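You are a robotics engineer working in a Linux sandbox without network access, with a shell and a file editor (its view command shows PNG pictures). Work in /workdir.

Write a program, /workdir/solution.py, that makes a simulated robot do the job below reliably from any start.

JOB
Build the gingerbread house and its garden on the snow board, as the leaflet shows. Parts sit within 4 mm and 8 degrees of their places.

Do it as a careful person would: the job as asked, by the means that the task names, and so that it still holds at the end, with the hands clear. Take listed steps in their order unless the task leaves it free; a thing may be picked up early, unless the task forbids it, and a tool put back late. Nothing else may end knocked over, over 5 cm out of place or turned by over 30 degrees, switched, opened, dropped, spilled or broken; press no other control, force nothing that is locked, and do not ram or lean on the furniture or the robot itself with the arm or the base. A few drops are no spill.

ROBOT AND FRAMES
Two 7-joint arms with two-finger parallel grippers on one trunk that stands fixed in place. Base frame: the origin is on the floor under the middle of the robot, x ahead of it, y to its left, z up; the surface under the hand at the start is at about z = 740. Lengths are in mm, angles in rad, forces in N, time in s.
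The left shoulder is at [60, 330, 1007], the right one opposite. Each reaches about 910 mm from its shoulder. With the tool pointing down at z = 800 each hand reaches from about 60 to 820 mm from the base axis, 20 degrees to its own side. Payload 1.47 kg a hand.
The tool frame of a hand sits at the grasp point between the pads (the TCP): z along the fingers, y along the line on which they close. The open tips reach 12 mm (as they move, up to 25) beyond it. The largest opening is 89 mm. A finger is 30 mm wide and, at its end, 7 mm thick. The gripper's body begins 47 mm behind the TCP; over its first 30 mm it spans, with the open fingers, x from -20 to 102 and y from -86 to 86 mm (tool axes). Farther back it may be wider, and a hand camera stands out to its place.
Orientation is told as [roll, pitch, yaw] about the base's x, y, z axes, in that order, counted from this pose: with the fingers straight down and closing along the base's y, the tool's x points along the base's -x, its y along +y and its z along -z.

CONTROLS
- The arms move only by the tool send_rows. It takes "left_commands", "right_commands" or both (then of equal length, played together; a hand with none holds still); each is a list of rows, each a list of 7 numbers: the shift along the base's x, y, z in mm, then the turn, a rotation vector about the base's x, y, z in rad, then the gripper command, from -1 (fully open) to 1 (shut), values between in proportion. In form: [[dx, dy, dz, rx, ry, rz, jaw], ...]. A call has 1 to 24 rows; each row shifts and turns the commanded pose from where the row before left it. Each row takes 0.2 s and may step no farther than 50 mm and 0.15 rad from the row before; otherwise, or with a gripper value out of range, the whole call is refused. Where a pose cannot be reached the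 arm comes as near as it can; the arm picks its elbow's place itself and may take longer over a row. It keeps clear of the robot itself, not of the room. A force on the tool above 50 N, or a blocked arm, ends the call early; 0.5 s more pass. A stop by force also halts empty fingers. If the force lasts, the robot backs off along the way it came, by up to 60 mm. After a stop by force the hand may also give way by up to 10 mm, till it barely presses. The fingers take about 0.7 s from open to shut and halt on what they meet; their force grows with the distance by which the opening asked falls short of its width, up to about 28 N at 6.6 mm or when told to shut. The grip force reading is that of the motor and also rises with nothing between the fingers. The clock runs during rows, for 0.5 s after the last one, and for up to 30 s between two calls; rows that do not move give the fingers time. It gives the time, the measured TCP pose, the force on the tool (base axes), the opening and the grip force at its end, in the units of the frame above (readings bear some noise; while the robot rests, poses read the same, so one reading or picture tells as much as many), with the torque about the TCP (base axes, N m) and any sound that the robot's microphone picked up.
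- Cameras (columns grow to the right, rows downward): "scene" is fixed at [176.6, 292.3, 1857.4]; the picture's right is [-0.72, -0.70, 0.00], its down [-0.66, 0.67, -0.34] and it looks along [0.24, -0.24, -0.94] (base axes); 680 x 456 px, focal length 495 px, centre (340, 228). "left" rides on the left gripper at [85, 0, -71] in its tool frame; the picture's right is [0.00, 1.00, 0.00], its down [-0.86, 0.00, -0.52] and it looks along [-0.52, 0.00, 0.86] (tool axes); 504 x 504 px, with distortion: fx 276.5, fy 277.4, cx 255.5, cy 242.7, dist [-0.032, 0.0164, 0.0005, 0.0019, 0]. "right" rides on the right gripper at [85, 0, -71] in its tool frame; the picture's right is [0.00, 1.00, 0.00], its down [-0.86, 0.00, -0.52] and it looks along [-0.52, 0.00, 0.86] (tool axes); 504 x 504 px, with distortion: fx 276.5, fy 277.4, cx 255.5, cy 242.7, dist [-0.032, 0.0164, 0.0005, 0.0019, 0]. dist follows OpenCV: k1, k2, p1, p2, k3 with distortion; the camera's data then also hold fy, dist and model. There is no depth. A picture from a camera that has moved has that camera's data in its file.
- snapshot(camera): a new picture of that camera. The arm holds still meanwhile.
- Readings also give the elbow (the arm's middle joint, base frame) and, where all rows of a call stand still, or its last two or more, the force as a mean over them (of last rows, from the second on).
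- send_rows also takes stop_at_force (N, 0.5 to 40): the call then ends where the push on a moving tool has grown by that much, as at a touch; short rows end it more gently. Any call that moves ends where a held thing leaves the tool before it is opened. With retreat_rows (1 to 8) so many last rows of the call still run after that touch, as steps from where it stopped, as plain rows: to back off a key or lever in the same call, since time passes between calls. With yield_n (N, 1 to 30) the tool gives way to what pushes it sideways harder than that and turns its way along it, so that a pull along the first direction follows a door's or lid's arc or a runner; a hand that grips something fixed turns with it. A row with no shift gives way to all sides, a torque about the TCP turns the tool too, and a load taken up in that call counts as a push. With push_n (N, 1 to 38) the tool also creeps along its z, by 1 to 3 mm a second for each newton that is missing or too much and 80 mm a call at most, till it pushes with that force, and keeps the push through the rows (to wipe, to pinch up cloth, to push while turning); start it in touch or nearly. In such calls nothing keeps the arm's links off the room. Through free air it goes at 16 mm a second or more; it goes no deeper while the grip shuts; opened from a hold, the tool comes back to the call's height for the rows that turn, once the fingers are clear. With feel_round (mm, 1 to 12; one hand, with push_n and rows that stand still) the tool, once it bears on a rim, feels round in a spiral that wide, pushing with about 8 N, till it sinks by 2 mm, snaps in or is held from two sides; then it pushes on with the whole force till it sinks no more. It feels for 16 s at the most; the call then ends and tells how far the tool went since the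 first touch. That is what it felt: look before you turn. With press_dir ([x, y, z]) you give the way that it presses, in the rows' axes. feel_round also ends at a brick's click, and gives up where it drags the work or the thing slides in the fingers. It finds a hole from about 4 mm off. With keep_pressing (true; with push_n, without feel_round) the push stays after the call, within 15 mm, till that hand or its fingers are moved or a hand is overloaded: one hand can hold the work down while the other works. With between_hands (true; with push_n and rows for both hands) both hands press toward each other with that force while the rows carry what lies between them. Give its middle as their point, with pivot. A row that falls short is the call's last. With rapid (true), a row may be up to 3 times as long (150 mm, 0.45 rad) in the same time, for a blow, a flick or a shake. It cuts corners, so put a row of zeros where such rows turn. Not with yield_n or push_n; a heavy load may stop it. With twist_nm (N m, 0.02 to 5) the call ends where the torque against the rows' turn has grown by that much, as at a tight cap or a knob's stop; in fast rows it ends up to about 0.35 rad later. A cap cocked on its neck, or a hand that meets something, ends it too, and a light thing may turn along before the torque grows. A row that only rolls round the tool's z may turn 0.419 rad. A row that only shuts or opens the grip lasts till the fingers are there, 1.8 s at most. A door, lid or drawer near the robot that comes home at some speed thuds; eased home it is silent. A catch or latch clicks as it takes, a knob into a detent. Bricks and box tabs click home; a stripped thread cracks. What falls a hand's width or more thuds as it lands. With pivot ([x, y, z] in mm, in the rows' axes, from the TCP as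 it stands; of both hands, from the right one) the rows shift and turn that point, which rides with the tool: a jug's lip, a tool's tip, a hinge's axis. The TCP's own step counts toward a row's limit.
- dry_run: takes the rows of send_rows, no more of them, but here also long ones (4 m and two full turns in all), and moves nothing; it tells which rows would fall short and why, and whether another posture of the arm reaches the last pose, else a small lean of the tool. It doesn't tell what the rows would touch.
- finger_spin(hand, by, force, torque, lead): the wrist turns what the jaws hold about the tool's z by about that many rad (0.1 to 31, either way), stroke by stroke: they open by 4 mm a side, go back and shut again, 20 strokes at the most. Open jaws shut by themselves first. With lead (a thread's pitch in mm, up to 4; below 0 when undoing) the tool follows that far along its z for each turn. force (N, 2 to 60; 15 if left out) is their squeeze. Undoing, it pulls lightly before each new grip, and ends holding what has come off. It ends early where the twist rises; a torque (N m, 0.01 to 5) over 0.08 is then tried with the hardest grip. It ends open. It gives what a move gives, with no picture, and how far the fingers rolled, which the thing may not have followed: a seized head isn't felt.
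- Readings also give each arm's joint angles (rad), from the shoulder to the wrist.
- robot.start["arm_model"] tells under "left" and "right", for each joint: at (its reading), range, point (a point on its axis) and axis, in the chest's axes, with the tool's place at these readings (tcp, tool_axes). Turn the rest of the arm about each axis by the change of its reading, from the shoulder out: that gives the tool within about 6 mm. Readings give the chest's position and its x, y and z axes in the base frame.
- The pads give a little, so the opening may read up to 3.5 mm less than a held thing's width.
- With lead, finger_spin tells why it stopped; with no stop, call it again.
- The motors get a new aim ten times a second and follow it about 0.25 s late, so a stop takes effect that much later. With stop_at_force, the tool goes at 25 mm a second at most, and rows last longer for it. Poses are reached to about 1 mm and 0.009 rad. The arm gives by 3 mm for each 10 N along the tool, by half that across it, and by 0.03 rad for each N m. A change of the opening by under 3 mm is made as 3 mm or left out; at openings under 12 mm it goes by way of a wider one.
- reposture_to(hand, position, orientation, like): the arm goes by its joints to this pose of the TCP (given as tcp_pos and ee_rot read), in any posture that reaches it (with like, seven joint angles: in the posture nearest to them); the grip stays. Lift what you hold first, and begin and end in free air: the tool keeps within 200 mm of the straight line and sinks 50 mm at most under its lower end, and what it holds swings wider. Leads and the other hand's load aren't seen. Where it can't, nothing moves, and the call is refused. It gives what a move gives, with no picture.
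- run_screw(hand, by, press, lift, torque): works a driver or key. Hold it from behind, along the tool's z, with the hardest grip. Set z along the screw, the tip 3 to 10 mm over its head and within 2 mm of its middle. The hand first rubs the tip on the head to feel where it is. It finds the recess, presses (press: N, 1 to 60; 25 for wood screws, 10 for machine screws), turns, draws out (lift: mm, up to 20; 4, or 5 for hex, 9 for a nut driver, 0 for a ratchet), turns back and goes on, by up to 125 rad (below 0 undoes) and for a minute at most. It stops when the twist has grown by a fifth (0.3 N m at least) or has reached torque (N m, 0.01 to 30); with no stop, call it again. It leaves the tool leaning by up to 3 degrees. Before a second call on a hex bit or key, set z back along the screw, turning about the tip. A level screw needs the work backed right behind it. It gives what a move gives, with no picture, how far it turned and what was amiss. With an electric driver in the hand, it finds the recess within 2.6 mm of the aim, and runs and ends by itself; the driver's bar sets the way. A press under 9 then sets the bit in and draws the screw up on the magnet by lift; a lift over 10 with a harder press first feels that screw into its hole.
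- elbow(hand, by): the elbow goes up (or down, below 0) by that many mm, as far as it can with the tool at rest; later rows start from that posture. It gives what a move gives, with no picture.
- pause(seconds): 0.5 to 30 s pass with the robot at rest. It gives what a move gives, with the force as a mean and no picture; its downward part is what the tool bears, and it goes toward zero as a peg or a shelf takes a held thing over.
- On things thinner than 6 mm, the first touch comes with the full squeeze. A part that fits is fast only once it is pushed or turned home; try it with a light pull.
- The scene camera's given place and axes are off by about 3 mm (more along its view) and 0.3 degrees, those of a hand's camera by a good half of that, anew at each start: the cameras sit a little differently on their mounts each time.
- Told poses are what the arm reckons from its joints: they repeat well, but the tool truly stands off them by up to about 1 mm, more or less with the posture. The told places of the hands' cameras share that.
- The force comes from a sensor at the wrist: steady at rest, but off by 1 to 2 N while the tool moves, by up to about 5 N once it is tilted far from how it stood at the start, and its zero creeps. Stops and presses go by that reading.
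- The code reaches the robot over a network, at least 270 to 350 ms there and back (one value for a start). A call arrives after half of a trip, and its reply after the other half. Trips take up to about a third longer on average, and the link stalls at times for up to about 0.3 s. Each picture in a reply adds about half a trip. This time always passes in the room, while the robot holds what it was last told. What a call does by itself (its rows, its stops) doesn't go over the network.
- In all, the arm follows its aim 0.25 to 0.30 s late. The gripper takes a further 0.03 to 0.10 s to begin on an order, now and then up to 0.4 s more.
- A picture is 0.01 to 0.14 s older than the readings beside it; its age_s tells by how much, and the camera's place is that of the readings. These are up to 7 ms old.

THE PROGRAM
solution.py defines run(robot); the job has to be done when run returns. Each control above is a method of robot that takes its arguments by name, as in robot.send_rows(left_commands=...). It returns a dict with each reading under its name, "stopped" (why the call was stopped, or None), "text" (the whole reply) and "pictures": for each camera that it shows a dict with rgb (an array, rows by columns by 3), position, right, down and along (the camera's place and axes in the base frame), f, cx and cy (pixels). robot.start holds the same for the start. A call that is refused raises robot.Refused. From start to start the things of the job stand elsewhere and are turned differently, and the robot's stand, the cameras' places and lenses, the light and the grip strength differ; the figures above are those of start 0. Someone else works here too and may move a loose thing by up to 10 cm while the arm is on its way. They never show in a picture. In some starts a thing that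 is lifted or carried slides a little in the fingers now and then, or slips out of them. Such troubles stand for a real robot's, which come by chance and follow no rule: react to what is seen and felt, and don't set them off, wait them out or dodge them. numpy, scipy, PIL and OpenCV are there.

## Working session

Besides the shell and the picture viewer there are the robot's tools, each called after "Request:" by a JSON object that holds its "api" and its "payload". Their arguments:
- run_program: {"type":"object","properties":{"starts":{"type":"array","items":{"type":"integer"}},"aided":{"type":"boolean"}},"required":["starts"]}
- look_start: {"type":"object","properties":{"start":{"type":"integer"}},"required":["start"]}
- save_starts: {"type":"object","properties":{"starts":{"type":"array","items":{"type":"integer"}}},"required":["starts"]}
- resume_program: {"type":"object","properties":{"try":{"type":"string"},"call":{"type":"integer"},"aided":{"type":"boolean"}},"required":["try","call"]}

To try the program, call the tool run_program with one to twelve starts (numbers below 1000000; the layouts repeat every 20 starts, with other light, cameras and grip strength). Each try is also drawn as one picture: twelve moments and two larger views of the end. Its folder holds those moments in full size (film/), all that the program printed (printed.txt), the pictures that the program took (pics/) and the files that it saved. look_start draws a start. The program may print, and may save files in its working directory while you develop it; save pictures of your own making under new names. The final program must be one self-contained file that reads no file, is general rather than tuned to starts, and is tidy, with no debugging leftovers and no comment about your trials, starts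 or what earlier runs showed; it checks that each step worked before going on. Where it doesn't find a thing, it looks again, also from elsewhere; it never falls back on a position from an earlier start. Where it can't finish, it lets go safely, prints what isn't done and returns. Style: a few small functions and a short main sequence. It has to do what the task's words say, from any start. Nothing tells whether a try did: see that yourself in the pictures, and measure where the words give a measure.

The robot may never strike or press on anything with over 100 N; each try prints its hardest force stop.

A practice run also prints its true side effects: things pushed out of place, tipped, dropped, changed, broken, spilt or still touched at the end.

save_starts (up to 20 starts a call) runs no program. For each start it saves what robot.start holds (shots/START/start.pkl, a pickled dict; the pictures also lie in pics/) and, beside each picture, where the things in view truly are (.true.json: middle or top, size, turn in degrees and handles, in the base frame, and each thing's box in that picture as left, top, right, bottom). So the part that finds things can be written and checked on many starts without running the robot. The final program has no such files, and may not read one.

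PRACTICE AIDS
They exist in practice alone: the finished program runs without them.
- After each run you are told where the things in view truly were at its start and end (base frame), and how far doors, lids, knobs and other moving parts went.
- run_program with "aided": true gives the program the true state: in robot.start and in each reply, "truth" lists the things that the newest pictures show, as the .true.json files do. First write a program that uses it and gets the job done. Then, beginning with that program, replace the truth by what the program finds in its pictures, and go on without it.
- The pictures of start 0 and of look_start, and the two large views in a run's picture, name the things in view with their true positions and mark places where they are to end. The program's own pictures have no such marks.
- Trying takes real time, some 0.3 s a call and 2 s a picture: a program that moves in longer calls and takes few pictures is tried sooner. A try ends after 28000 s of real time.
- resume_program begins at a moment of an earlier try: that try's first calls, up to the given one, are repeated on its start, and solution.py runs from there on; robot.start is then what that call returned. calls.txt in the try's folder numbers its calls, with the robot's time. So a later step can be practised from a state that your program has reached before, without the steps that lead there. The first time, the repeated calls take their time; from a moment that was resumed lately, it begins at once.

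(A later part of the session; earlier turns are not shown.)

Request:
{"api": "run_program", "payload": {"starts": [110,112,113,115,116,119,118,109,103,107,114,102], "aided": true}}

```text
start 110: the program ran to its end; ended at 1256 s after 591 calls; force stops 0; side effects: none; picture: runs/021_start110/film.png
truly, at the start (base frame, mm): snow board middle [453.0, 2.0, 750.0], turned -84.0 degrees; gable wall middle [613.0, 273.0, 814.0], turned -84.0 degrees; gable wall middle [650.0, 277.0, 814.0], turned -84.0 degrees; chocolate door panel middle [561.0, -280.0, 777.0], turned -104.0 degrees; lower tree piece middle [498.0, -372.0, 774.0], turned -104.0 degrees; lower tree piece middle [537.0, -382.0, 774.0], turned -104.0 degrees; biscuit fence middle [600.0, -289.0, 769.0], turned -104.0 degrees; biscuit fence middle [639.0, -298.0, 769.0], turned -104.0 degrees; side wall middle [537.0, 265.0, 777.0], turned -84.0 degrees; roof panel middle [420.0, 392.0, 751.0], turned 7.0 degrees; upper tree piece middle [576.0, -391.0, 781.0], turned -104.0 degrees; side wall middle [575.0, 269.0, 777.0], turned -84.0 degrees; roof panel middle [362.0, -346.0, 751.0], turned -105.0 degrees; upper tree piece middle [614.0, -401.0, 781.0], turned -104.0 degrees; red lollipop middle [287.0, -192.0, 748.0], turned -63.0 degrees; yellow lollipop middle [292.0, 46.0, 748.0], turned 171.0 degrees
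truly, at the end (base frame, mm): snow board middle [453.0, 2.0, 750.0], turned -84.0 degrees; gable wall middle [433.0, 0.0, 815.0], turned -84.0 degrees; gable wall middle [522.0, 9.0, 815.0], turned -84.0 degrees; chocolate door panel middle [420.0, -2.0, 778.0], turned 96.0 degrees; lower tree piece middle [421.0, 113.0, 775.0], turned -84.0 degrees; lower tree piece middle [445.0, -113.0, 775.0], turned 96.0 degrees; biscuit fence middle [364.0, 78.0, 770.0], turned 96.0 degrees; biscuit fence middle [382.0, -92.0, 770.0], turned 96.0 degrees; side wall middle [473.0, 47.0, 790.0], turned 6.0 degrees; roof panel middle [472.0, 47.0, 856.0], turned -174.0 degrees; upper tree piece middle [421.0, 113.0, 795.0], turned -175.0 degrees; side wall middle [482.0, -38.0, 790.0], turned 6.0 degrees; roof panel middle [484.0, -39.0, 856.0], turned 6.0 degrees; upper tree piece middle [446.0, -113.0, 795.0], turned -174.0 degrees; red lollipop middle [371.0, 19.0, 776.0], turned 114.0 degrees; yellow lollipop middle [378.0, -33.0, 775.0], turned 69.0 degrees
ped in row 4 (left hand): the held thing left the tool; the commanded pose is now the measured one

start 112: the program ran to its end; ended at 1152 s after 558 calls; force stops 0; side effects: none; picture: runs/021_start112/film.png
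truly, at the start (base frame, mm): snow board middle [424.0, 61.0, 750.0], turned -93.0 degrees; gable wall middle [532.0, 317.0, 814.0], turned -96.0 degrees; gable wall middle [570.0, 313.0, 814.0], turned -96.0 degrees; chocolate door panel middle [472.0, -179.0, 777.0], turned -84.0 degrees; lower tree piece middle [444.0, -288.0, 774.0], turned -84.0 degrees; lower tree piece middle [483.0, -283.0, 774.0], turned -84.0 degrees; biscuit fence middle [512.0, -175.0, 769.0], turned -84.0 degrees; biscuit fence middle [552.0, -170.0, 769.0], turned -84.0 degrees; side wall middle [456.0, 324.0, 777.0], turned -96.0 degrees; roof panel middle [324.0, 414.0, 751.0], turned 151.0 degrees; upper tree piece middle [523.0, -279.0, 781.0], turned -84.0 degrees; side wall middle [494.0, 321.0, 777.0], turned -96.0 degrees; roof panel middle [321.0, -304.0, 751.0], turned 92.0 degrees; upper tree piece middle [563.0, -275.0, 781.0], turned -84.0 degrees; red lollipop middle [403.0, -413.0, 748.0], turned -68.0 degrees; yellow lollipop middle [344.0, -127.0, 748.0], turned -92.0 degrees
truly, at the end (base frame, mm): snow board middle [424.0, 61.0, 750.0], turned -93.0 degrees; gable wall middle [404.0, 62.0, 815.0], turned 87.0 degrees; gable wall middle [494.0, 57.0, 815.0], turned 87.0 degrees; chocolate door panel middle [390.0, 61.0, 778.0], turned 87.0 degrees; lower tree piece middle [408.0, 175.0, 775.0], turned -93.0 degrees; lower tree piece middle [399.0, -51.0, 775.0], turned 87.0 degrees; biscuit fence middle [347.0, 150.0, 770.0], turned 87.0 degrees; biscuit fence middle [340.0, -21.0, 770.0], turned 88.0 degrees; side wall middle [452.0, 102.0, 790.0], turned 177.0 degrees; roof panel middle [452.0, 103.0, 856.0], turned 177.0 degrees; upper tree piece middle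 [409.0, 176.0, 795.0], turned 177.0 degrees; side wall middle [447.0, 17.0, 790.0], turned 177.0 degrees; roof panel middle [447.0, 16.0, 856.0], turned -3.0 degrees; upper tree piece middle [399.0, -52.0, 795.0], turned 178.0 degrees; red lollipop middle [346.0, 90.0, 776.0], turned 91.0 degrees; yellow lollipop middle [344.0, 37.0, 775.0], turned 76.0 degrees

start 113: the program ran to its end; ended at 525 s after 244 calls; force stops 0; side effects: none; picture: runs/021_start113/film.png
truly, at the start (base frame, mm): snow board middle [471.0, 8.0, 750.0], turned -88.0 degrees; gable wall middle [555.0, 284.0, 814.0], turned -75.0 degrees; gable wall middle [592.0, 294.0, 814.0], turned -75.0 degrees; chocolate door panel middle [512.0, -250.0, 777.0], turned -89.0 degrees; lower tree piece middle [475.0, -356.0, 774.0], turned -89.0 degrees; lower tree piece middle [515.0, -355.0, 774.0], turned -89.0 degrees; biscuit fence middle [552.0, -249.0, 769.0], turned -89.0 degrees; biscuit fence middle [592.0, -248.0, 769.0], turned -89.0 degrees; side wall middle [482.0, 264.0, 777.0], turned -75.0 degrees; roof panel middle [353.0, 300.0, 751.0], turned -91.0 degrees; upper tree piece middle [555.0, -354.0, 781.0], turned -89.0 degrees; side wall middle [519.0, 274.0, 777.0], turned -75.0 degrees; roof panel middle [351.0, -330.0, 751.0], turned -112.0 degrees; upper tree piece middle [595.0, -353.0, 781.0], turned -89.0 degrees; red lollipop middle [299.0, -158.0, 748.0], turned -179.0 degrees; yellow lollipop middle [325.0, -14.0, 748.0], turned 17.0 degrees
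truly, at the end (base frame, mm): snow board middle [472.0, 8.0, 750.0], turned -88.0 degrees; gable wall middle [452.0, 7.0, 815.0], turned -88.0 degrees; gable wall middle [542.0, 10.0, 815.0], turned -88.0 degrees; lower tree piece middle [475.0, -356.0, 774.0], turned -89.0 degrees; lower tree piece middle [515.0, -355.0, 774.0], turned -89.0 degrees; biscuit fence middle [552.0, -249.0, 769.0], turned -89.0 degrees; biscuit fence middle [592.0, -248.0, 769.0], turned -89.0 degrees; roof panel middle [495.0, 52.0, 856.0], turned -178.0 degrees; upper tree piece middle [555.0, -354.0, 781.0], turned -89.0 degrees; side wall middle [498.0, -34.0, 790.0], turned 2.0 degrees; roof panel middle [500.0, -35.0, 856.0], turned 2.0 degrees; upper tree piece middle [595.0, -353.0, 781.0], turned -89.0 degrees; red lollipop middle [299.0, -158.0, 748.0], turned -179.0 degrees; candy stick middle [627.0, 25.0, 758.0], turned -175.0 degrees
stick, lower tree, lower tree, upper tree, upper tree, fence, fence, red lollipop, yellow lollipop

start 115: the program ran to its end; ended at 1212 s after 603 calls; force stops 0; side effects: none; picture: runs/021_start115/film.png
truly, at the start (base frame, mm): snow board middle [479.0, 57.0, 750.0], turned -93.0 degrees; gable wall middle [582.0, 363.0, 814.0], turned -73.0 degrees; gable wall middle [618.0, 374.0, 814.0], turned -73.0 degrees; chocolate door panel middle [572.0, -211.0, 777.0], turned -92.0 degrees; lower tree piece middle [528.0, -315.0, 774.0], turned -92.0 degrees; lower tree piece middle [568.0, -316.0, 774.0], turned -92.0 degrees; biscuit fence middle [612.0, -213.0, 769.0], turned -92.0 degrees; biscuit fence middle [651.0, -214.0, 769.0], turned -92.0 degrees; side wall middle [509.0, 341.0, 777.0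], turned -73.0 degrees; roof panel middle [367.0, 420.0, 751.0], turned 23.0 degrees; upper tree piece middle [608.0, -318.0, 781.0], turned -92.0 degrees; side wall middle [546.0, 352.0, 777.0], turned -73.0 degrees; roof panel middle [370.0, -275.0, 751.0], turned -17.0 degrees; upper tree piece middle [648.0, -319.0, 781.0], turned -92.0 degrees; red lollipop middle [309.0, 3.0, 748.0], turned 83.0 degrees; yellow lollipop middle [311.0, -72.0, 748.0], turned -106.0 degrees
truly, at the end (base frame, mm): snow board middle [479.0, 57.0, 750.0], turned -93.0 degrees; gable wall middle [459.0, 58.0, 815.0], turned -93.0 degrees; gable wall middle [549.0, 54.0, 815.0], turned -93.0 degrees; chocolate door panel middle [446.0, 58.0, 778.0], turned 87.0 degrees; lower tree piece middle [464.0, 172.0, 775.0], turned -93.0 degrees; lower tree piece middle [454.0, -55.0, 775.0], turned 87.0 degrees; biscuit fence middle [403.0, 147.0, 770.0], turned 88.0 degrees; biscuit fence middle [395.0, -24.0, 770.0], turned 87.0 degrees; roof panel middle [507.0, 99.0, 856.0], turned 177.0 degrees; upper tree piece middle [465.0, 173.0, 795.0], turned 176.0 degrees; roof panel middle [501.0, 12.0, 856.0], turned -3.0 degrees; upper tree piece middle [454.0, -55.0, 795.0], turned 178.0 degrees; red lollipop middle [402.0, 88.0, 775.0], turned 91.0 degrees; yellow lollipop middle [400.0, 34.0, 775.0], turned 45.0 degrees; candy stick middle [506.0, 56.0, 891.0], turned -93.0 degrees

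start 116: the program ran to its end; ended at 692 s after 341 calls; force stops 0; side effects: none; picture: runs/021_start116/film.png
truly, at the start (base frame, mm): snow board middle [385.0, 15.0, 750.0], turned -94.0 degrees; gable wall middle [572.0, 296.0, 814.0], turned -78.0 degrees; gable wall middle [609.0, 304.0, 814.0], turned -78.0 degrees; chocolate door panel middle [494.0, -228.0, 777.0], turned -81.0 degrees; lower tree piece middle [471.0, -338.0, 774.0], turned -81.0 degrees; lower tree piece middle [510.0, -332.0, 774.0], turned -81.0 degrees; biscuit fence middle [534.0, -222.0, 769.0], turned -81.0 degrees; biscuit fence middle [573.0, -216.0, 769.0], turned -81.0 degrees; side wall middle [498.0, 280.0, 777.0], turned -78.0 degrees; roof panel middle [347.0, 357.0, 751.0], turned -142.0 degrees; upper tree piece middle [550.0, -326.0, 781.0], turned -81.0 degrees; side wall middle [535.0, 288.0, 777.0], turned -78.0 degrees; roof panel middle [357.0, -244.0, 751.0], turned 91.0 degrees; upper tree piece middle [589.0, -320.0, 781.0], turned -81.0 degrees; red lollipop middle [399.0, -443.0, 748.0], turned 104.0 degrees; yellow lollipop middle [256.0, -308.0, 748.0], turned -109.0 degrees
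truly, at the end (base frame, mm): snow board middle [385.0, 15.0, 750.0], turned -94.0 degrees; gable wall middle [365.0, 16.0, 816.0], turned -94.0 degrees; gable wall middle [455.0, 10.0, 816.0], turned -94.0 degrees; chocolate door panel middle [500.0, -226.0, 761.0], turned -82.0 degrees; lower tree piece middle [471.0, -338.0, 774.0], turned -81.0 degrees; lower tree piece middle [510.0, -332.0, 774.0], turned -81.0 degrees; biscuit fence middle [533.0, -222.0, 769.0], turned -81.0 degrees; biscuit fence middle [573.0, -216.0, 769.0], turned -81.0 degrees; side wall middle [414.0, 56.0, 791.0], turned -4.0 degrees; roof panel middle [347.0, 357.0, 751.0], turned -142.0 degrees; upper tree piece middle [550.0, -326.0, 781.0], turned -81.0 degrees; side wall middle [407.0, -29.0, 791.0], turned -4.0 degrees; roof panel middle [357.0, -244.0, 751.0], turned 91.0 degrees; upper tree piece middle [589.0, -320.0, 781.0], turned -81.0 degrees; red lollipop middle [399.0, -443.0, 748.0], turned 104.0 degrees; yellow lollipop middle [256.0, -308.0, 748.0], turned -109.0 degrees
stick, lower tree, lower tree, upper tree, upper tree, fence, fence, red lollipop, yellow lollipop

start 119: the program ran to its end; ended at 1282 s after 620 calls; force stops 0; side effects: none; picture: runs/021_start119/film.png
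truly, at the start (base frame, mm): snow board middle [396.0, 40.0, 750.0], turned -80.0 degrees; gable wall middle [535.0, 359.0, 814.0], turned -105.0 degrees; gable wall middle [572.0, 350.0, 814.0], turned -105.0 degrees; chocolate door panel middle [470.0, -190.0, 777.0], turned -90.0 degrees; lower tree piece middle [430.0, -295.0, 774.0], turned -90.0 degrees; lower tree piece middle [470.0, -295.0, 774.0], turned -90.0 degrees; biscuit fence middle [510.0, -190.0, 769.0], turned -90.0 degrees; biscuit fence middle [550.0, -190.0, 769.0], turned -90.0 degrees; side wall middle [462.0, 379.0, 777.0], turned -105.0 degrees; roof panel middle [305.0, 309.0, 751.0], turned -100.0 degrees; upper tree piece middle [510.0, -295.0, 781.0], turned -90.0 degrees; side wall middle [498.0, 369.0, 777.0], turned -105.0 degrees; roof panel middle [322.0, -316.0, 751.0], turned -3.0 degrees; upper tree piece middle [550.0, -295.0, 781.0], turned -90.0 degrees; red lollipop middle [522.0, -414.0, 748.0], turned -122.0 degrees; yellow lollipop middle [610.0, -180.0, 748.0], turned -84.0 degrees
truly, at the end (base frame, mm): snow board middle [396.0, 39.0, 750.0], turned -80.0 degrees; gable wall middle [377.0, 36.0, 815.0], turned 100.0 degrees; gable wall middle [465.0, 52.0, 815.0], turned 100.0 degrees; chocolate door panel middle [363.0, 33.0, 778.0], turned -79.0 degrees; lower tree piece middle [356.0, 148.0, 775.0], turned -80.0 degrees; lower tree piece middle [396.0, -75.0, 775.0], turned 101.0 degrees; biscuit fence middle [302.0, 109.0, 770.0], turned 100.0 degrees; biscuit fence middle [332.0, -59.0, 770.0], turned 100.0 degrees; side wall middle [414.0, 86.0, 790.0], turned -170.0 degrees; roof panel middle [412.0, 87.0, 856.0], turned -170.0 degrees; upper tree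 piece middle [357.0, 149.0, 795.0], turned -170.0 degrees; side wall middle [428.0, 2.0, 790.0], turned -170.0 degrees; roof panel middle [428.0, 1.0, 856.0], turned 10.0 degrees; upper tree piece middle [397.0, -76.0, 795.0], turned -170.0 degrees; red lollipop middle [314.0, 53.0, 775.0], turned 104.0 degrees; yellow lollipop middle [324.0, -1.0, 776.0], turned 59.0 degrees
ed in row 6 (right hand): the held thing left the tool; the commanded pose is now the measured one

start 118: the program ran to its end; ended at 1354 s after 637 calls; force stops 0; side effects: none; picture: runs/021_start118/film.png
truly, at the start (base frame, mm): snow board middle [555.0, 96.0, 750.0], turned -99.0 degrees; gable wall middle [688.0, 363.0, 814.0], turned -92.0 degrees; gable wall middle [726.0, 362.0, 814.0], turned -92.0 degrees; chocolate door panel middle [620.0, -140.0, 777.0], turned -90.0 degrees; lower tree piece middle [580.0, -245.0, 774.0], turned -90.0 degrees; lower tree piece middle [620.0, -245.0, 774.0], turned -90.0 degrees; biscuit fence middle [660.0, -140.0, 769.0], turned -90.0 degrees; biscuit fence middle [700.0, -140.0, 769.0], turned -90.0 degrees; side wall middle [612.0, 365.0, 777.0], turned -92.0 degrees; roof panel middle [475.0, 407.0, 751.0], turned -75.0 degrees; upper tree piece middle [660.0, -245.0, 781.0], turned -90.0 degrees; side wall middle [650.0, 364.0, 777.0], turned -92.0 degrees; roof panel middle [469.0, -189.0, 751.0], turned 96.0 degrees; upper tree piece middle [700.0, -245.0, 781.0], turned -90.0 degrees; red lollipop middle [749.0, -54.0, 748.0], turned 108.0 degrees; yellow lollipop middle [769.0, -150.0, 748.0], turned -162.0 degrees
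truly, at the end (base frame, mm): snow board middle [555.0, 96.0, 750.0], turned -99.0 degrees; gable wall middle [536.0, 99.0, 815.0], turned 81.0 degrees; gable wall middle [623.0, 85.0, 816.0], turned 81.0 degrees; chocolate door panel middle [523.0, 100.0, 778.0], turned -99.0 degrees; lower tree piece middle [553.0, 211.0, 775.0], turned -99.0 degrees; lower tree piece middle [518.0, -13.0, 775.0], turned 81.0 degrees; biscuit fence middle [489.0, 193.0, 770.0], turned 81.0 degrees; biscuit fence middle [463.0, 24.0, 770.0], turned -99.0 degrees; side wall middle [586.0, 135.0, 791.0], turned 172.0 degrees; roof panel middle [586.0, 135.0, 856.0], turned 171.0 degrees; upper tree piece middle [553.0, 210.0, 795.0], turned 171.0 degrees; roof panel middle [572.0, 49.0, 856.0], turned -9.0 degrees; upper tree piece middle [519.0, -13.0, 795.0], turned 172.0 degrees; red lollipop middle [482.0, 135.0, 775.0], turned 85.0 degrees; yellow lollipop middle [474.0, 82.0, 775.0], turned 40.0 degrees; candy stick middle [582.0, 92.0, 891.0], turned -99.0 degrees

start 109: the program ran to its end; ended at 1237 s after 603 calls; force stops 0; side effects: none; picture: runs/021_start109/film.png
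truly, at the start (base frame, mm): snow board middle [525.0, -2.0, 750.0], turned -73.0 degrees; gable wall middle [710.0, 296.0, 814.0], turned -71.0 degrees; gable wall middle [745.0, 308.0, 814.0], turned -71.0 degrees; chocolate door panel middle [620.0, -240.0, 777.0], turned -90.0 degrees; lower tree piece middle [580.0, -345.0, 774.0], turned -90.0 degrees; lower tree piece middle [620.0, -345.0, 774.0], turned -90.0 degrees; biscuit fence middle [660.0, -240.0, 769.0], turned -90.0 degrees; biscuit fence middle [700.0, -240.0, 769.0], turned -90.0 degrees; side wall middle [638.0, 271.0, 777.0], turned -71.0 degrees; roof panel middle [477.0, 329.0, 751.0], turned 162.0 degrees; upper tree piece middle [660.0, -345.0, 781.0], turned -90.0 degrees; side wall middle [674.0, 283.0, 777.0], turned -71.0 degrees; roof panel middle [454.0, -305.0, 751.0], turned 142.0 degrees; upper tree piece middle [700.0, -345.0, 781.0], turned -90.0 degrees; red lollipop middle [635.0, -452.0, 748.0], turned 67.0 degrees; yellow lollipop middle [746.0, -105.0, 748.0], turned 134.0 degrees
truly, at the end (base frame, mm): snow board middle [526.0, -3.0, 750.0], turned -73.0 degrees; gable wall middle [507.0, -9.0, 815.0], turned -73.0 degrees; gable wall middle [593.0, 18.0, 815.0], turned -73.0 degrees; chocolate door panel middle [494.0, -13.0, 778.0], turned -73.0 degrees; lower tree piece middle [473.0, 100.0, 775.0], turned 107.0 degrees; lower tree piece middle [539.0, -117.0, 775.0], turned -73.0 degrees; biscuit fence middle [424.0, 55.0, 770.0], turned 107.0 degrees; biscuit fence middle [474.0, -108.0, 770.0], turned 108.0 degrees; side wall middle [537.0, 46.0, 790.0], turned 17.0 degrees; roof panel middle [538.0, 47.0, 856.0], turned -163.0 degrees; upper tree piece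 middle [473.0, 100.0, 795.0], turned 17.0 degrees; side wall middle [563.0, -36.0, 790.0], turned 17.0 degrees; roof panel middle [564.0, -37.0, 856.0], turned 17.0 degrees; upper tree piece middle [539.0, -116.0, 795.0], turned 17.0 degrees; red lollipop middle [443.0, 1.0, 775.0], turned 20.0 degrees; yellow lollipop middle [460.0, -53.0, 776.0], turned 99.0 degrees

start 103: the program ran to its end; ended at 180 s after 83 calls; force stops 0; side effects: none; picture: runs/021_start103/film.png
truly, at the start (base frame, mm): snow board middle [506.0, -10.0, 750.0], turned -83.0 degrees; gable wall middle [659.0, 292.0, 814.0], turned -127.0 degrees; gable wall middle [690.0, 269.0, 814.0], turned -127.0 degrees; chocolate door panel middle [570.0, -240.0, 777.0], turned -90.0 degrees; lower tree piece middle [530.0, -345.0, 774.0], turned -90.0 degrees; lower tree piece middle [570.0, -345.0, 774.0], turned -90.0 degrees; biscuit fence middle [610.0, -240.0, 769.0], turned -90.0 degrees; biscuit fence middle [650.0, -240.0, 769.0], turned -90.0 degrees; side wall middle [599.0, 338.0, 777.0], turned -127.0 degrees; roof panel middle [434.0, 263.0, 751.0], turned -85.0 degrees; upper tree piece middle [610.0, -345.0, 781.0], turned -90.0 degrees; side wall middle [629.0, 315.0, 777.0], turned -127.0 degrees; roof panel middle [437.0, -293.0, 751.0], turned 83.0 degrees; upper tree piece middle [650.0, -345.0, 781.0], turned -90.0 degrees; red lollipop middle [334.0, -165.0, 748.0], turned -97.0 degrees; yellow lollipop middle [728.0, -259.0, 748.0], turned -22.0 degrees
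truly, at the end (base frame, mm): snow board middle [506.0, -10.0, 750.0], turned -83.0 degrees; gable wall middle [486.0, -13.0, 816.0], turned 97.0 degrees; gable wall middle [673.0, 229.0, 827.0], turned -147.0 degrees; chocolate door panel middle [570.0, -240.0, 777.0], turned -90.0 degrees; lower tree piece middle [530.0, -345.0, 774.0], turned -90.0 degrees; lower tree piece middle [570.0, -345.0, 774.0], turned -90.0 degrees; biscuit fence middle [610.0, -240.0, 769.0], turned -90.0 degrees; biscuit fence middle [650.0, -240.0, 769.0], turned -90.0 degrees; side wall middle [599.0, 338.0, 777.0], turned -127.0 degrees; roof panel middle [434.0, 263.0, 751.0], turned -85.0 degrees; upper tree piece middle [610.0, -345.0, 781.0], turned -90.0 degrees; side wall middle [629.0, 315.0, 777.0], turned -127.0 degrees; roof panel middle [437.0, -293.0, 751.0], turned 83.0 degrees; upper tree piece middle [650.0, -345.0, 781.0], turned -90.0 degrees; red lollipop middle [334.0, -165.0, 748.0], turned -97.0 degrees; yellow lollipop middle [728.0, -259.0, 748.0], turned -22.0 degrees
stick, lower tree, lower tree, upper tree, upper tree, fence, fence, red lollipop, yellow lollipop

start 107: the program ran to its end; ended at 382 s after 180 calls; force stops 0; side effects: none; picture: runs/021_start107/film.png
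truly, at the start (base frame, mm): snow board middle [431.0, 6.0, 750.0], turned -89.0 degrees; gable wall middle [562.0, 299.0, 814.0], turned -75.0 degrees; gable wall middle [599.0, 308.0, 814.0], turned -75.0 degrees; chocolate door panel middle [430.0, -228.0, 777.0], turned -90.0 degrees; lower tree piece middle [390.0, -332.0, 774.0], turned -90.0 degrees; lower tree piece middle [430.0, -333.0, 774.0], turned -90.0 degrees; biscuit fence middle [470.0, -228.0, 769.0], turned -90.0 degrees; biscuit fence middle [510.0, -228.0, 769.0], turned -90.0 degrees; side wall middle [489.0, 280.0, 777.0], turned -75.0 degrees; roof panel middle [344.0, 319.0, 751.0], turned -150.0 degrees; upper tree piece middle [470.0, -333.0, 781.0], turned -90.0 degrees; side wall middle [525.0, 289.0, 777.0], turned -75.0 degrees; roof panel middle [299.0, -252.0, 751.0], turned -93.0 degrees; upper tree piece middle [510.0, -333.0, 781.0], turned -90.0 degrees; red lollipop middle [280.0, -128.0, 748.0], turned -137.0 degrees; yellow lollipop middle [573.0, -463.0, 748.0], turned 105.0 degrees
truly, at the end (base frame, mm): snow board middle [431.0, 6.0, 750.0], turned -89.0 degrees; gable wall middle [562.0, 299.0, 814.0], turned -75.0 degrees; gable wall middle [599.0, 308.0, 814.0], turned -75.0 degrees; chocolate door panel middle [445.0, -276.0, 761.0], turned 170.0 degrees; lower tree piece middle [402.0, -248.0, 761.0], turned -38.0 degrees; lower tree piece middle [414.0, -108.0, 775.0], turned 91.0 degrees; biscuit fence middle [372.0, 32.0, 782.0], turned -89.0 degrees; biscuit fence middle [510.0, -228.0, 769.0], turned -90.0 degrees; side wall middle [489.0, 280.0, 777.0], turned -75.0 degrees; roof panel middle [344.0, 319.0, 751.0], turned -150.0 degrees; upper tree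 piece middle [470.0, -333.0, 781.0], turned -90.0 degrees; side wall middle [525.0, 289.0, 777.0], turned -75.0 degrees; roof panel middle [299.0, -252.0, 751.0], turned -93.0 degrees; upper tree piece middle [510.0, -333.0, 781.0], turned -90.0 degrees; red lollipop middle [280.0, -128.0, 748.0], turned -137.0 degrees; yellow lollipop middle [573.0, -463.0, 748.0], turned 105.0 degrees
ree, fence, fence, red lollipop, yellow lollipop
Trouble with the fence: test drop in row 13 of 20

start 114: the program ran to its end; ended at 401 s after 211 calls; force stops 0; side effects: none; picture: runs/021_start114/film.png
truly, at the start (base frame, mm): snow board middle [516.0, 88.0, 750.0], turned -87.0 degrees; gable wall middle [648.0, 376.0, 814.0], turned -104.0 degrees; gable wall middle [685.0, 367.0, 814.0], turned -104.0 degrees; chocolate door panel middle [519.0, -156.0, 777.0], turned -85.0 degrees; lower tree piece middle [488.0, -264.0, 774.0], turned -85.0 degrees; lower tree piece middle [528.0, -261.0, 774.0], turned -85.0 degrees; biscuit fence middle [559.0, -153.0, 769.0], turned -85.0 degrees; biscuit fence middle [599.0, -150.0, 769.0], turned -85.0 degrees; side wall middle [574.0, 394.0, 777.0], turned -104.0 degrees; roof panel middle [432.0, 348.0, 751.0], turned -163.0 degrees; upper tree piece middle [567.0, -258.0, 781.0], turned -85.0 degrees; side wall middle [611.0, 385.0, 777.0], turned -104.0 degrees; roof panel middle [371.0, -215.0, 751.0], turned -104.0 degrees; upper tree piece middle [607.0, -254.0, 781.0], turned -85.0 degrees; red lollipop middle [695.0, -185.0, 748.0], turned 85.0 degrees; yellow lollipop middle [670.0, -57.0, 748.0], turned 153.0 degrees
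truly, at the end (base frame, mm): snow board middle [516.0, 88.0, 750.0], turned -87.0 degrees; gable wall middle [495.0, 86.0, 815.0], turned 93.0 degrees; gable wall middle [586.0, 91.0, 816.0], turned 93.0 degrees; chocolate door panel middle [519.0, -156.0, 777.0], turned -85.0 degrees; lower tree piece middle [488.0, -264.0, 774.0], turned -85.0 degrees; lower tree piece middle [528.0, -261.0, 774.0], turned -85.0 degrees; biscuit fence middle [559.0, -153.0, 769.0], turned -85.0 degrees; biscuit fence middle [599.0, -150.0, 769.0], turned -85.0 degrees; side wall middle [574.0, 394.0, 777.0], turned -104.0 degrees; roof panel middle [539.0, 132.0, 856.0], turned -177.0 degrees; upper tree piece middle [567.0, -258.0, 781.0], turned -85.0 degrees; side wall middle [611.0, 385.0, 777.0], turned -104.0 degrees; roof panel middle [545.0, 45.0, 856.0], turned 3.0 degrees; upper tree piece middle [607.0, -254.0, 781.0], turned -85.0 degrees; red lollipop middle [695.0, -185.0, 748.0], turned 85.0 degrees; yellow lollipop middle [670.0, -57.0, 748.0], turned 153.0 degrees
h the roof panel: test drop in row 4 of 18
Trouble with the candy stick: test drop in row 16 of 21

start 102: the program ran to its end; ended at 2148 s after 1072 calls; force stops 0; side effects: gh red is still touched; picture: runs/021_start102/film.png
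truly, at the start (base frame, mm): snow board middle [407.0, 52.0, 750.0], turned -92.0 degrees; gable wall middle [503.0, 313.0, 814.0], turned -105.0 degrees; gable wall middle [540.0, 302.0, 814.0], turned -105.0 degrees; chocolate door panel middle [511.0, -200.0, 777.0], turned -99.0 degrees; lower tree piece middle [456.0, -298.0, 774.0], turned -99.0 degrees; lower tree piece middle [496.0, -304.0, 774.0], turned -99.0 degrees; biscuit fence middle [551.0, -206.0, 769.0], turned -99.0 degrees; biscuit fence middle [591.0, -212.0, 769.0], turned -99.0 degrees; side wall middle [430.0, 333.0, 777.0], turned -105.0 degrees; roof panel middle [284.0, 317.0, 751.0], turned -83.0 degrees; upper tree piece middle [535.0, -310.0, 781.0], turned -99.0 degrees; side wall middle [467.0, 323.0, 777.0], turned -105.0 degrees; roof panel middle [331.0, -214.0, 751.0], turned -101.0 degrees; upper tree piece middle [575.0, -316.0, 781.0], turned -99.0 degrees; red lollipop middle [249.0, 37.0, 748.0], turned -88.0 degrees; yellow lollipop middle [595.0, -28.0, 748.0], turned -70.0 degrees
truly, at the end (base frame, mm): snow board middle [407.0, 52.0, 750.0], turned -92.0 degrees; gable wall middle [503.0, 313.0, 814.0], turned -105.0 degrees; gable wall middle [540.0, 302.0, 814.0], turned -105.0 degrees; chocolate door panel middle [512.0, -200.0, 777.0], turned -99.0 degrees; lower tree piece middle [391.0, 166.0, 775.0], turned -92.0 degrees; lower tree piece middle [496.0, -304.0, 774.0], turned -99.0 degrees; biscuit fence middle [551.0, -206.0, 769.0], turned -99.0 degrees; biscuit fence middle [324.0, -31.0, 770.0], turned -92.0 degrees; side wall middle [430.0, 333.0, 777.0], turned -105.0 degrees; roof panel middle [284.0, 317.0, 751.0], turned -83.0 degrees; upper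 tree piece middle [392.0, 165.0, 795.0], turned 178.0 degrees; side wall middle [467.0, 323.0, 777.0], turned -105.0 degrees; roof panel middle [331.0, -214.0, 751.0], turned -101.0 degrees; upper tree piece middle [575.0, -316.0, 781.0], turned -99.0 degrees; red lollipop middle [130.0, -58.0, 748.0], turned -89.0 degrees; yellow lollipop middle [641.0, 203.0, 748.0], turned 177.0 degrees
t does not go in
Trouble with the yellow lollipop: it does not go in
Not built in: yellow lollipop
```

```bash
cd /workdir; cat ev.py | head -40; python3 ev.py 021 2>&1 | cut -c1-330; for n in 110 112 113 115 116 119 118 109; do echo "--- $n"; grep -E "FAIL|STOP|GIVE|dry run" runs/021_start$n/log.txt | cut -c1-170; done
```

```text
# python3 ev.py RUN : true end errors in the true board frame (aided runs)
import pickle,sys,glob,numpy as np,re,os
G=[('gable wall',0,68,815,0),('gable wall',0,-22,815,0),('side wall',43,23,790,90),('side wall',-43,23,790,90),('chocolate door panel',0,-35,778,0),('roof panel',44,23,856.5,90),('roof panel',-44,23,856.5,90),
 ('lower tree piece',-113,-22,775,0),('lower tree piece',113,-22,775,0),('upper tree piece',-113,-22,795,90),('upper tree piece',113,-22,795,90),('biscuit fence',-85,-82,770,0),('biscuit fence',85,-82,770,0),('red lollipop',-27,-80,775.5,None),('yellow lollipop',27,-80,775.5,None)]
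for d in sorted(glob.glob(f'runs/{sys.argv[1]}*')):
    if not os.path.exists(d+'/end.pkl'): print(d,'no end'); continue
    T=pickle.load(open(d+'/end.pkl','rb')); b=[t for t in T if t['name']=='snow board'][0]; a=np.radians(b['yaw']); R=np.array([[np.cos(a),np.sin(a)],[-np.sin(a),np.cos(a)]])
    out=[];bad=0
    for n,x,y,z,yaw in G:
        c=[(np.r_[R@(np.array(t['centre'][:2])-b['centre'][:2])+[0,-2]-[x,y],t['centre'][2]-z],t) for t in T if t['name']==n]
        if not c: out.append(n[:5]+' ?'); continue
        e,t=min(c,key=lambda c:np.linalg.norm(c[0])); tilt=t['tilt']-(45 if 'roof' in n else 0); m=np.linalg.norm(e)
        if m>3 or abs(tilt)>5: out.append(f'{n[:7]}{x:+d} {e.round().astype(int).tolist()} tilt {tilt}'); bad+=m>4.5 or abs(tilt)>8
    L=open(d+'/log.txt').read()
    print(d[5:],'OK ' if not bad else 'BAD',re.findall(r'\[ *([\d.]+) c',L)[-1],'s fails',L.count('FAIL'),'thuds',L.count('thud'),'|','; '.join(out))
021_start102 BAD 2147.1 s fails 27 thuds 0 | gable w+0 [-254, 54, -1] tilt 0; gable w+0 [-264, 107, -1] tilt 0; side wa+43 [-316, 26, -13] tilt 0; side wa-43 [-230, 26, -13] tilt 0; chocola+0 [248, 147, -1] tilt 0; roof pa+44 [224, -92, -106] tilt -45; roof pa-44 [-217, -157, -106] tilt -45; lower t+113 [-226, 0, 0] tilt 0; uppe
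021_start103 BAD 179.0 s fails 18 thuds 0 | gable w+0 [1, -90, 1] tilt 0; side wa+43 [-351, 137, -13] tilt 0; side wa-43 [-265, 137, -13] tilt 0; chocola+0 [236, 68, -1] tilt 0; roof pa+44 [228, -128, -106] tilt -45; roof pa-44 [-236, -63, -106] tilt -45; lower t-113 [448, 3, -1] tilt 0; lower t+113 [222, 3, -1] tilt 0; upper t-
021_start107 BAD 380.9 s fails 17 thuds 0 | gable w+0 [-291, 66, -1] tilt 0; gable w+0 [-291, 156, -1] tilt 0; side wa+43 [-316, 38, -13] tilt 0; side wa-43 [-230, 38, -13] tilt 0; chocola+0 [282, 42, -17] tilt 90; roof pa+44 [212, -161, -106] tilt -45; roof pa-44 [-270, -107, -106] tilt -45; lower t-113 [227, 1, 0] tilt 0; uppe
021_start109 OK  1235.9 s fails 0 thuds 0 | yellow +27 [2, 0, 0] tilt 6
021_start110 OK  1255.2 s fails 2 thuds 0 | red lol-27 [2, -2, 0] tilt 6
021_start112 OK  1151.4 s fails 0 thuds 0 | 
021_start113 BAD 524.2 s fails 8 thuds 0 | choco ?; lower t-113 [477, 10, -1] tilt 0; lower t+113 [251, 10, -1] tilt 0; upper t-113 [478, 90, -14] tilt 0; upper t+113 [252, 90, -14] tilt 0; biscuit-85 [345, 151, -1] tilt 0; biscuit+85 [175, 151, -1] tilt 0; red lol-27 [187, -101, -28] tilt 78; yellow +27 [-10, -70, -28] tilt 78
021_start114 BAD 400.8 s fails 4 thuds 0 | side wa+43 [-335, 85, -13] tilt 0; side wa-43 [-249, 85, -13] tilt 0; chocola+0 [244, 23, -1] tilt 0; lower t-113 [462, 14, -1] tilt 0; lower t+113 [236, 14, -1] tilt 0; upper t-113 [461, 53, -14] tilt 0; upper t+113 [235, 53, -14] tilt 0; biscuit-85 [328, 110, -1] tilt 0; biscuit+85 [1
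021_start115 OK  1211.3 s fails 0 thuds 0 | 
021_start116 BAD 691.0 s fails 5 thuds 0 | chocola+0 [232, 165, -17] tilt 90; roof pa+44 [216, -35, -106] tilt -45; roof pa-44 [304, -35, -106] tilt -45; lower t-113 [459, 130, -1] tilt 0; lower t+113 [233, 130, -1] tilt 0; upper t-113 [442, 208, -14] tilt 0; upper t+113 [216, 208, -14] tilt 0; biscuit-85 [311, 244, -1] tilt 0; 
021_start118 OK  1353.1 s fails 0 thuds 0 | 
021_start119 OK  1281.5 s fails 2 thuds 1 | 
--- 110
[ 489.8 c233 p27]    STOP send_rows stopped in row 4 (left hand): the held thing left the tool; the commanded pose is now the measured one
[ 489.8 c233 p27]    FAIL transfer stopped in row 4 (left hand): the held thing left the tool; the commanded pose is now the measured one 0.1 15.7
[ 489.8 c233 p27]    FAIL stopped in row 4 (left hand): the held thing left the tool; the commanded pose is now the measured one true: [  -0.1   -0.3 -140.5] yaw 0 tilt 0
--- 112
--- 113
[ 479.2 c239 p30]    FAIL no grip reaches both its place and its goal true: -
[ 489.8 c241 p30]    FAIL no grip reaches both its place and its goal true: -
[ 489.8 c241 p30]    FAIL no grip reaches both its place and its goal true: -
[ 489.8 c241 p30]    FAIL no grip reaches both its place and its goal true: -
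[ 489.8 c241 p30]    FAIL no grip reaches both its place and its goal true: -
[ 489.8 c241 p30]    FAIL no grip reaches both its place and its goal true: -
[ 489.8 c241 p30]    FAIL no grip reaches both its place and its goal true: -
[ 489.8 c241 p30]    FAIL no grip reaches both its place and its goal true: -
[ 489.8 c241 p30] GIVE UP candy stick
--- 115
--- 116
[ 331.4 c163 p21]    FAIL transfer it hangs askew in the fingers 15.8 31.5
[ 561.9 c270 p29]    FAIL it does not go in true: [ -3.4 -15.1 -13.8] yaw 4 tilt 19/11
[ 595.9 c289 p32]    FAIL it is not in its place true: [  5.6  18.  -29.2] yaw -82 tilt 90/90
[ 628.2 c307 p35]    FAIL it is not in its place true: [  4.3  18.  -30.9] yaw -82 tilt 90/90
[ 661.9 c325 p38]    FAIL it is not in its place true: [  4.6  18.  -29.3] yaw -82 tilt 90/90
[ 686.5 c338 p40] GIVE UP door
--- 119
[ 397.4 c192 p23]    STOP send_rows stopped in row 6 (right hand): the held thing left the tool; the commanded pose is now the measured one
[ 397.4 c192 p23]    FAIL transfer stopped in row 6 (right hand): the held thing left the tool; the commanded pose is now the measured one 0.0 14.8
[ 397.4 c192 p23]    FAIL stopped in row 6 (right hand): the held thing left the tool; the commanded pose is now the measured one true: [   1.4   -0.9 -232.4] yaw 0 tilt 
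--- 118
--- 109
[1226.4 c599 p70]    dry run: left hand would fall short: row 7, 8, 9, 10, 11, 12, 13 (row 7: the arm would meet the robot's body; short by 40.0 mm and 0.349 rad; another
```

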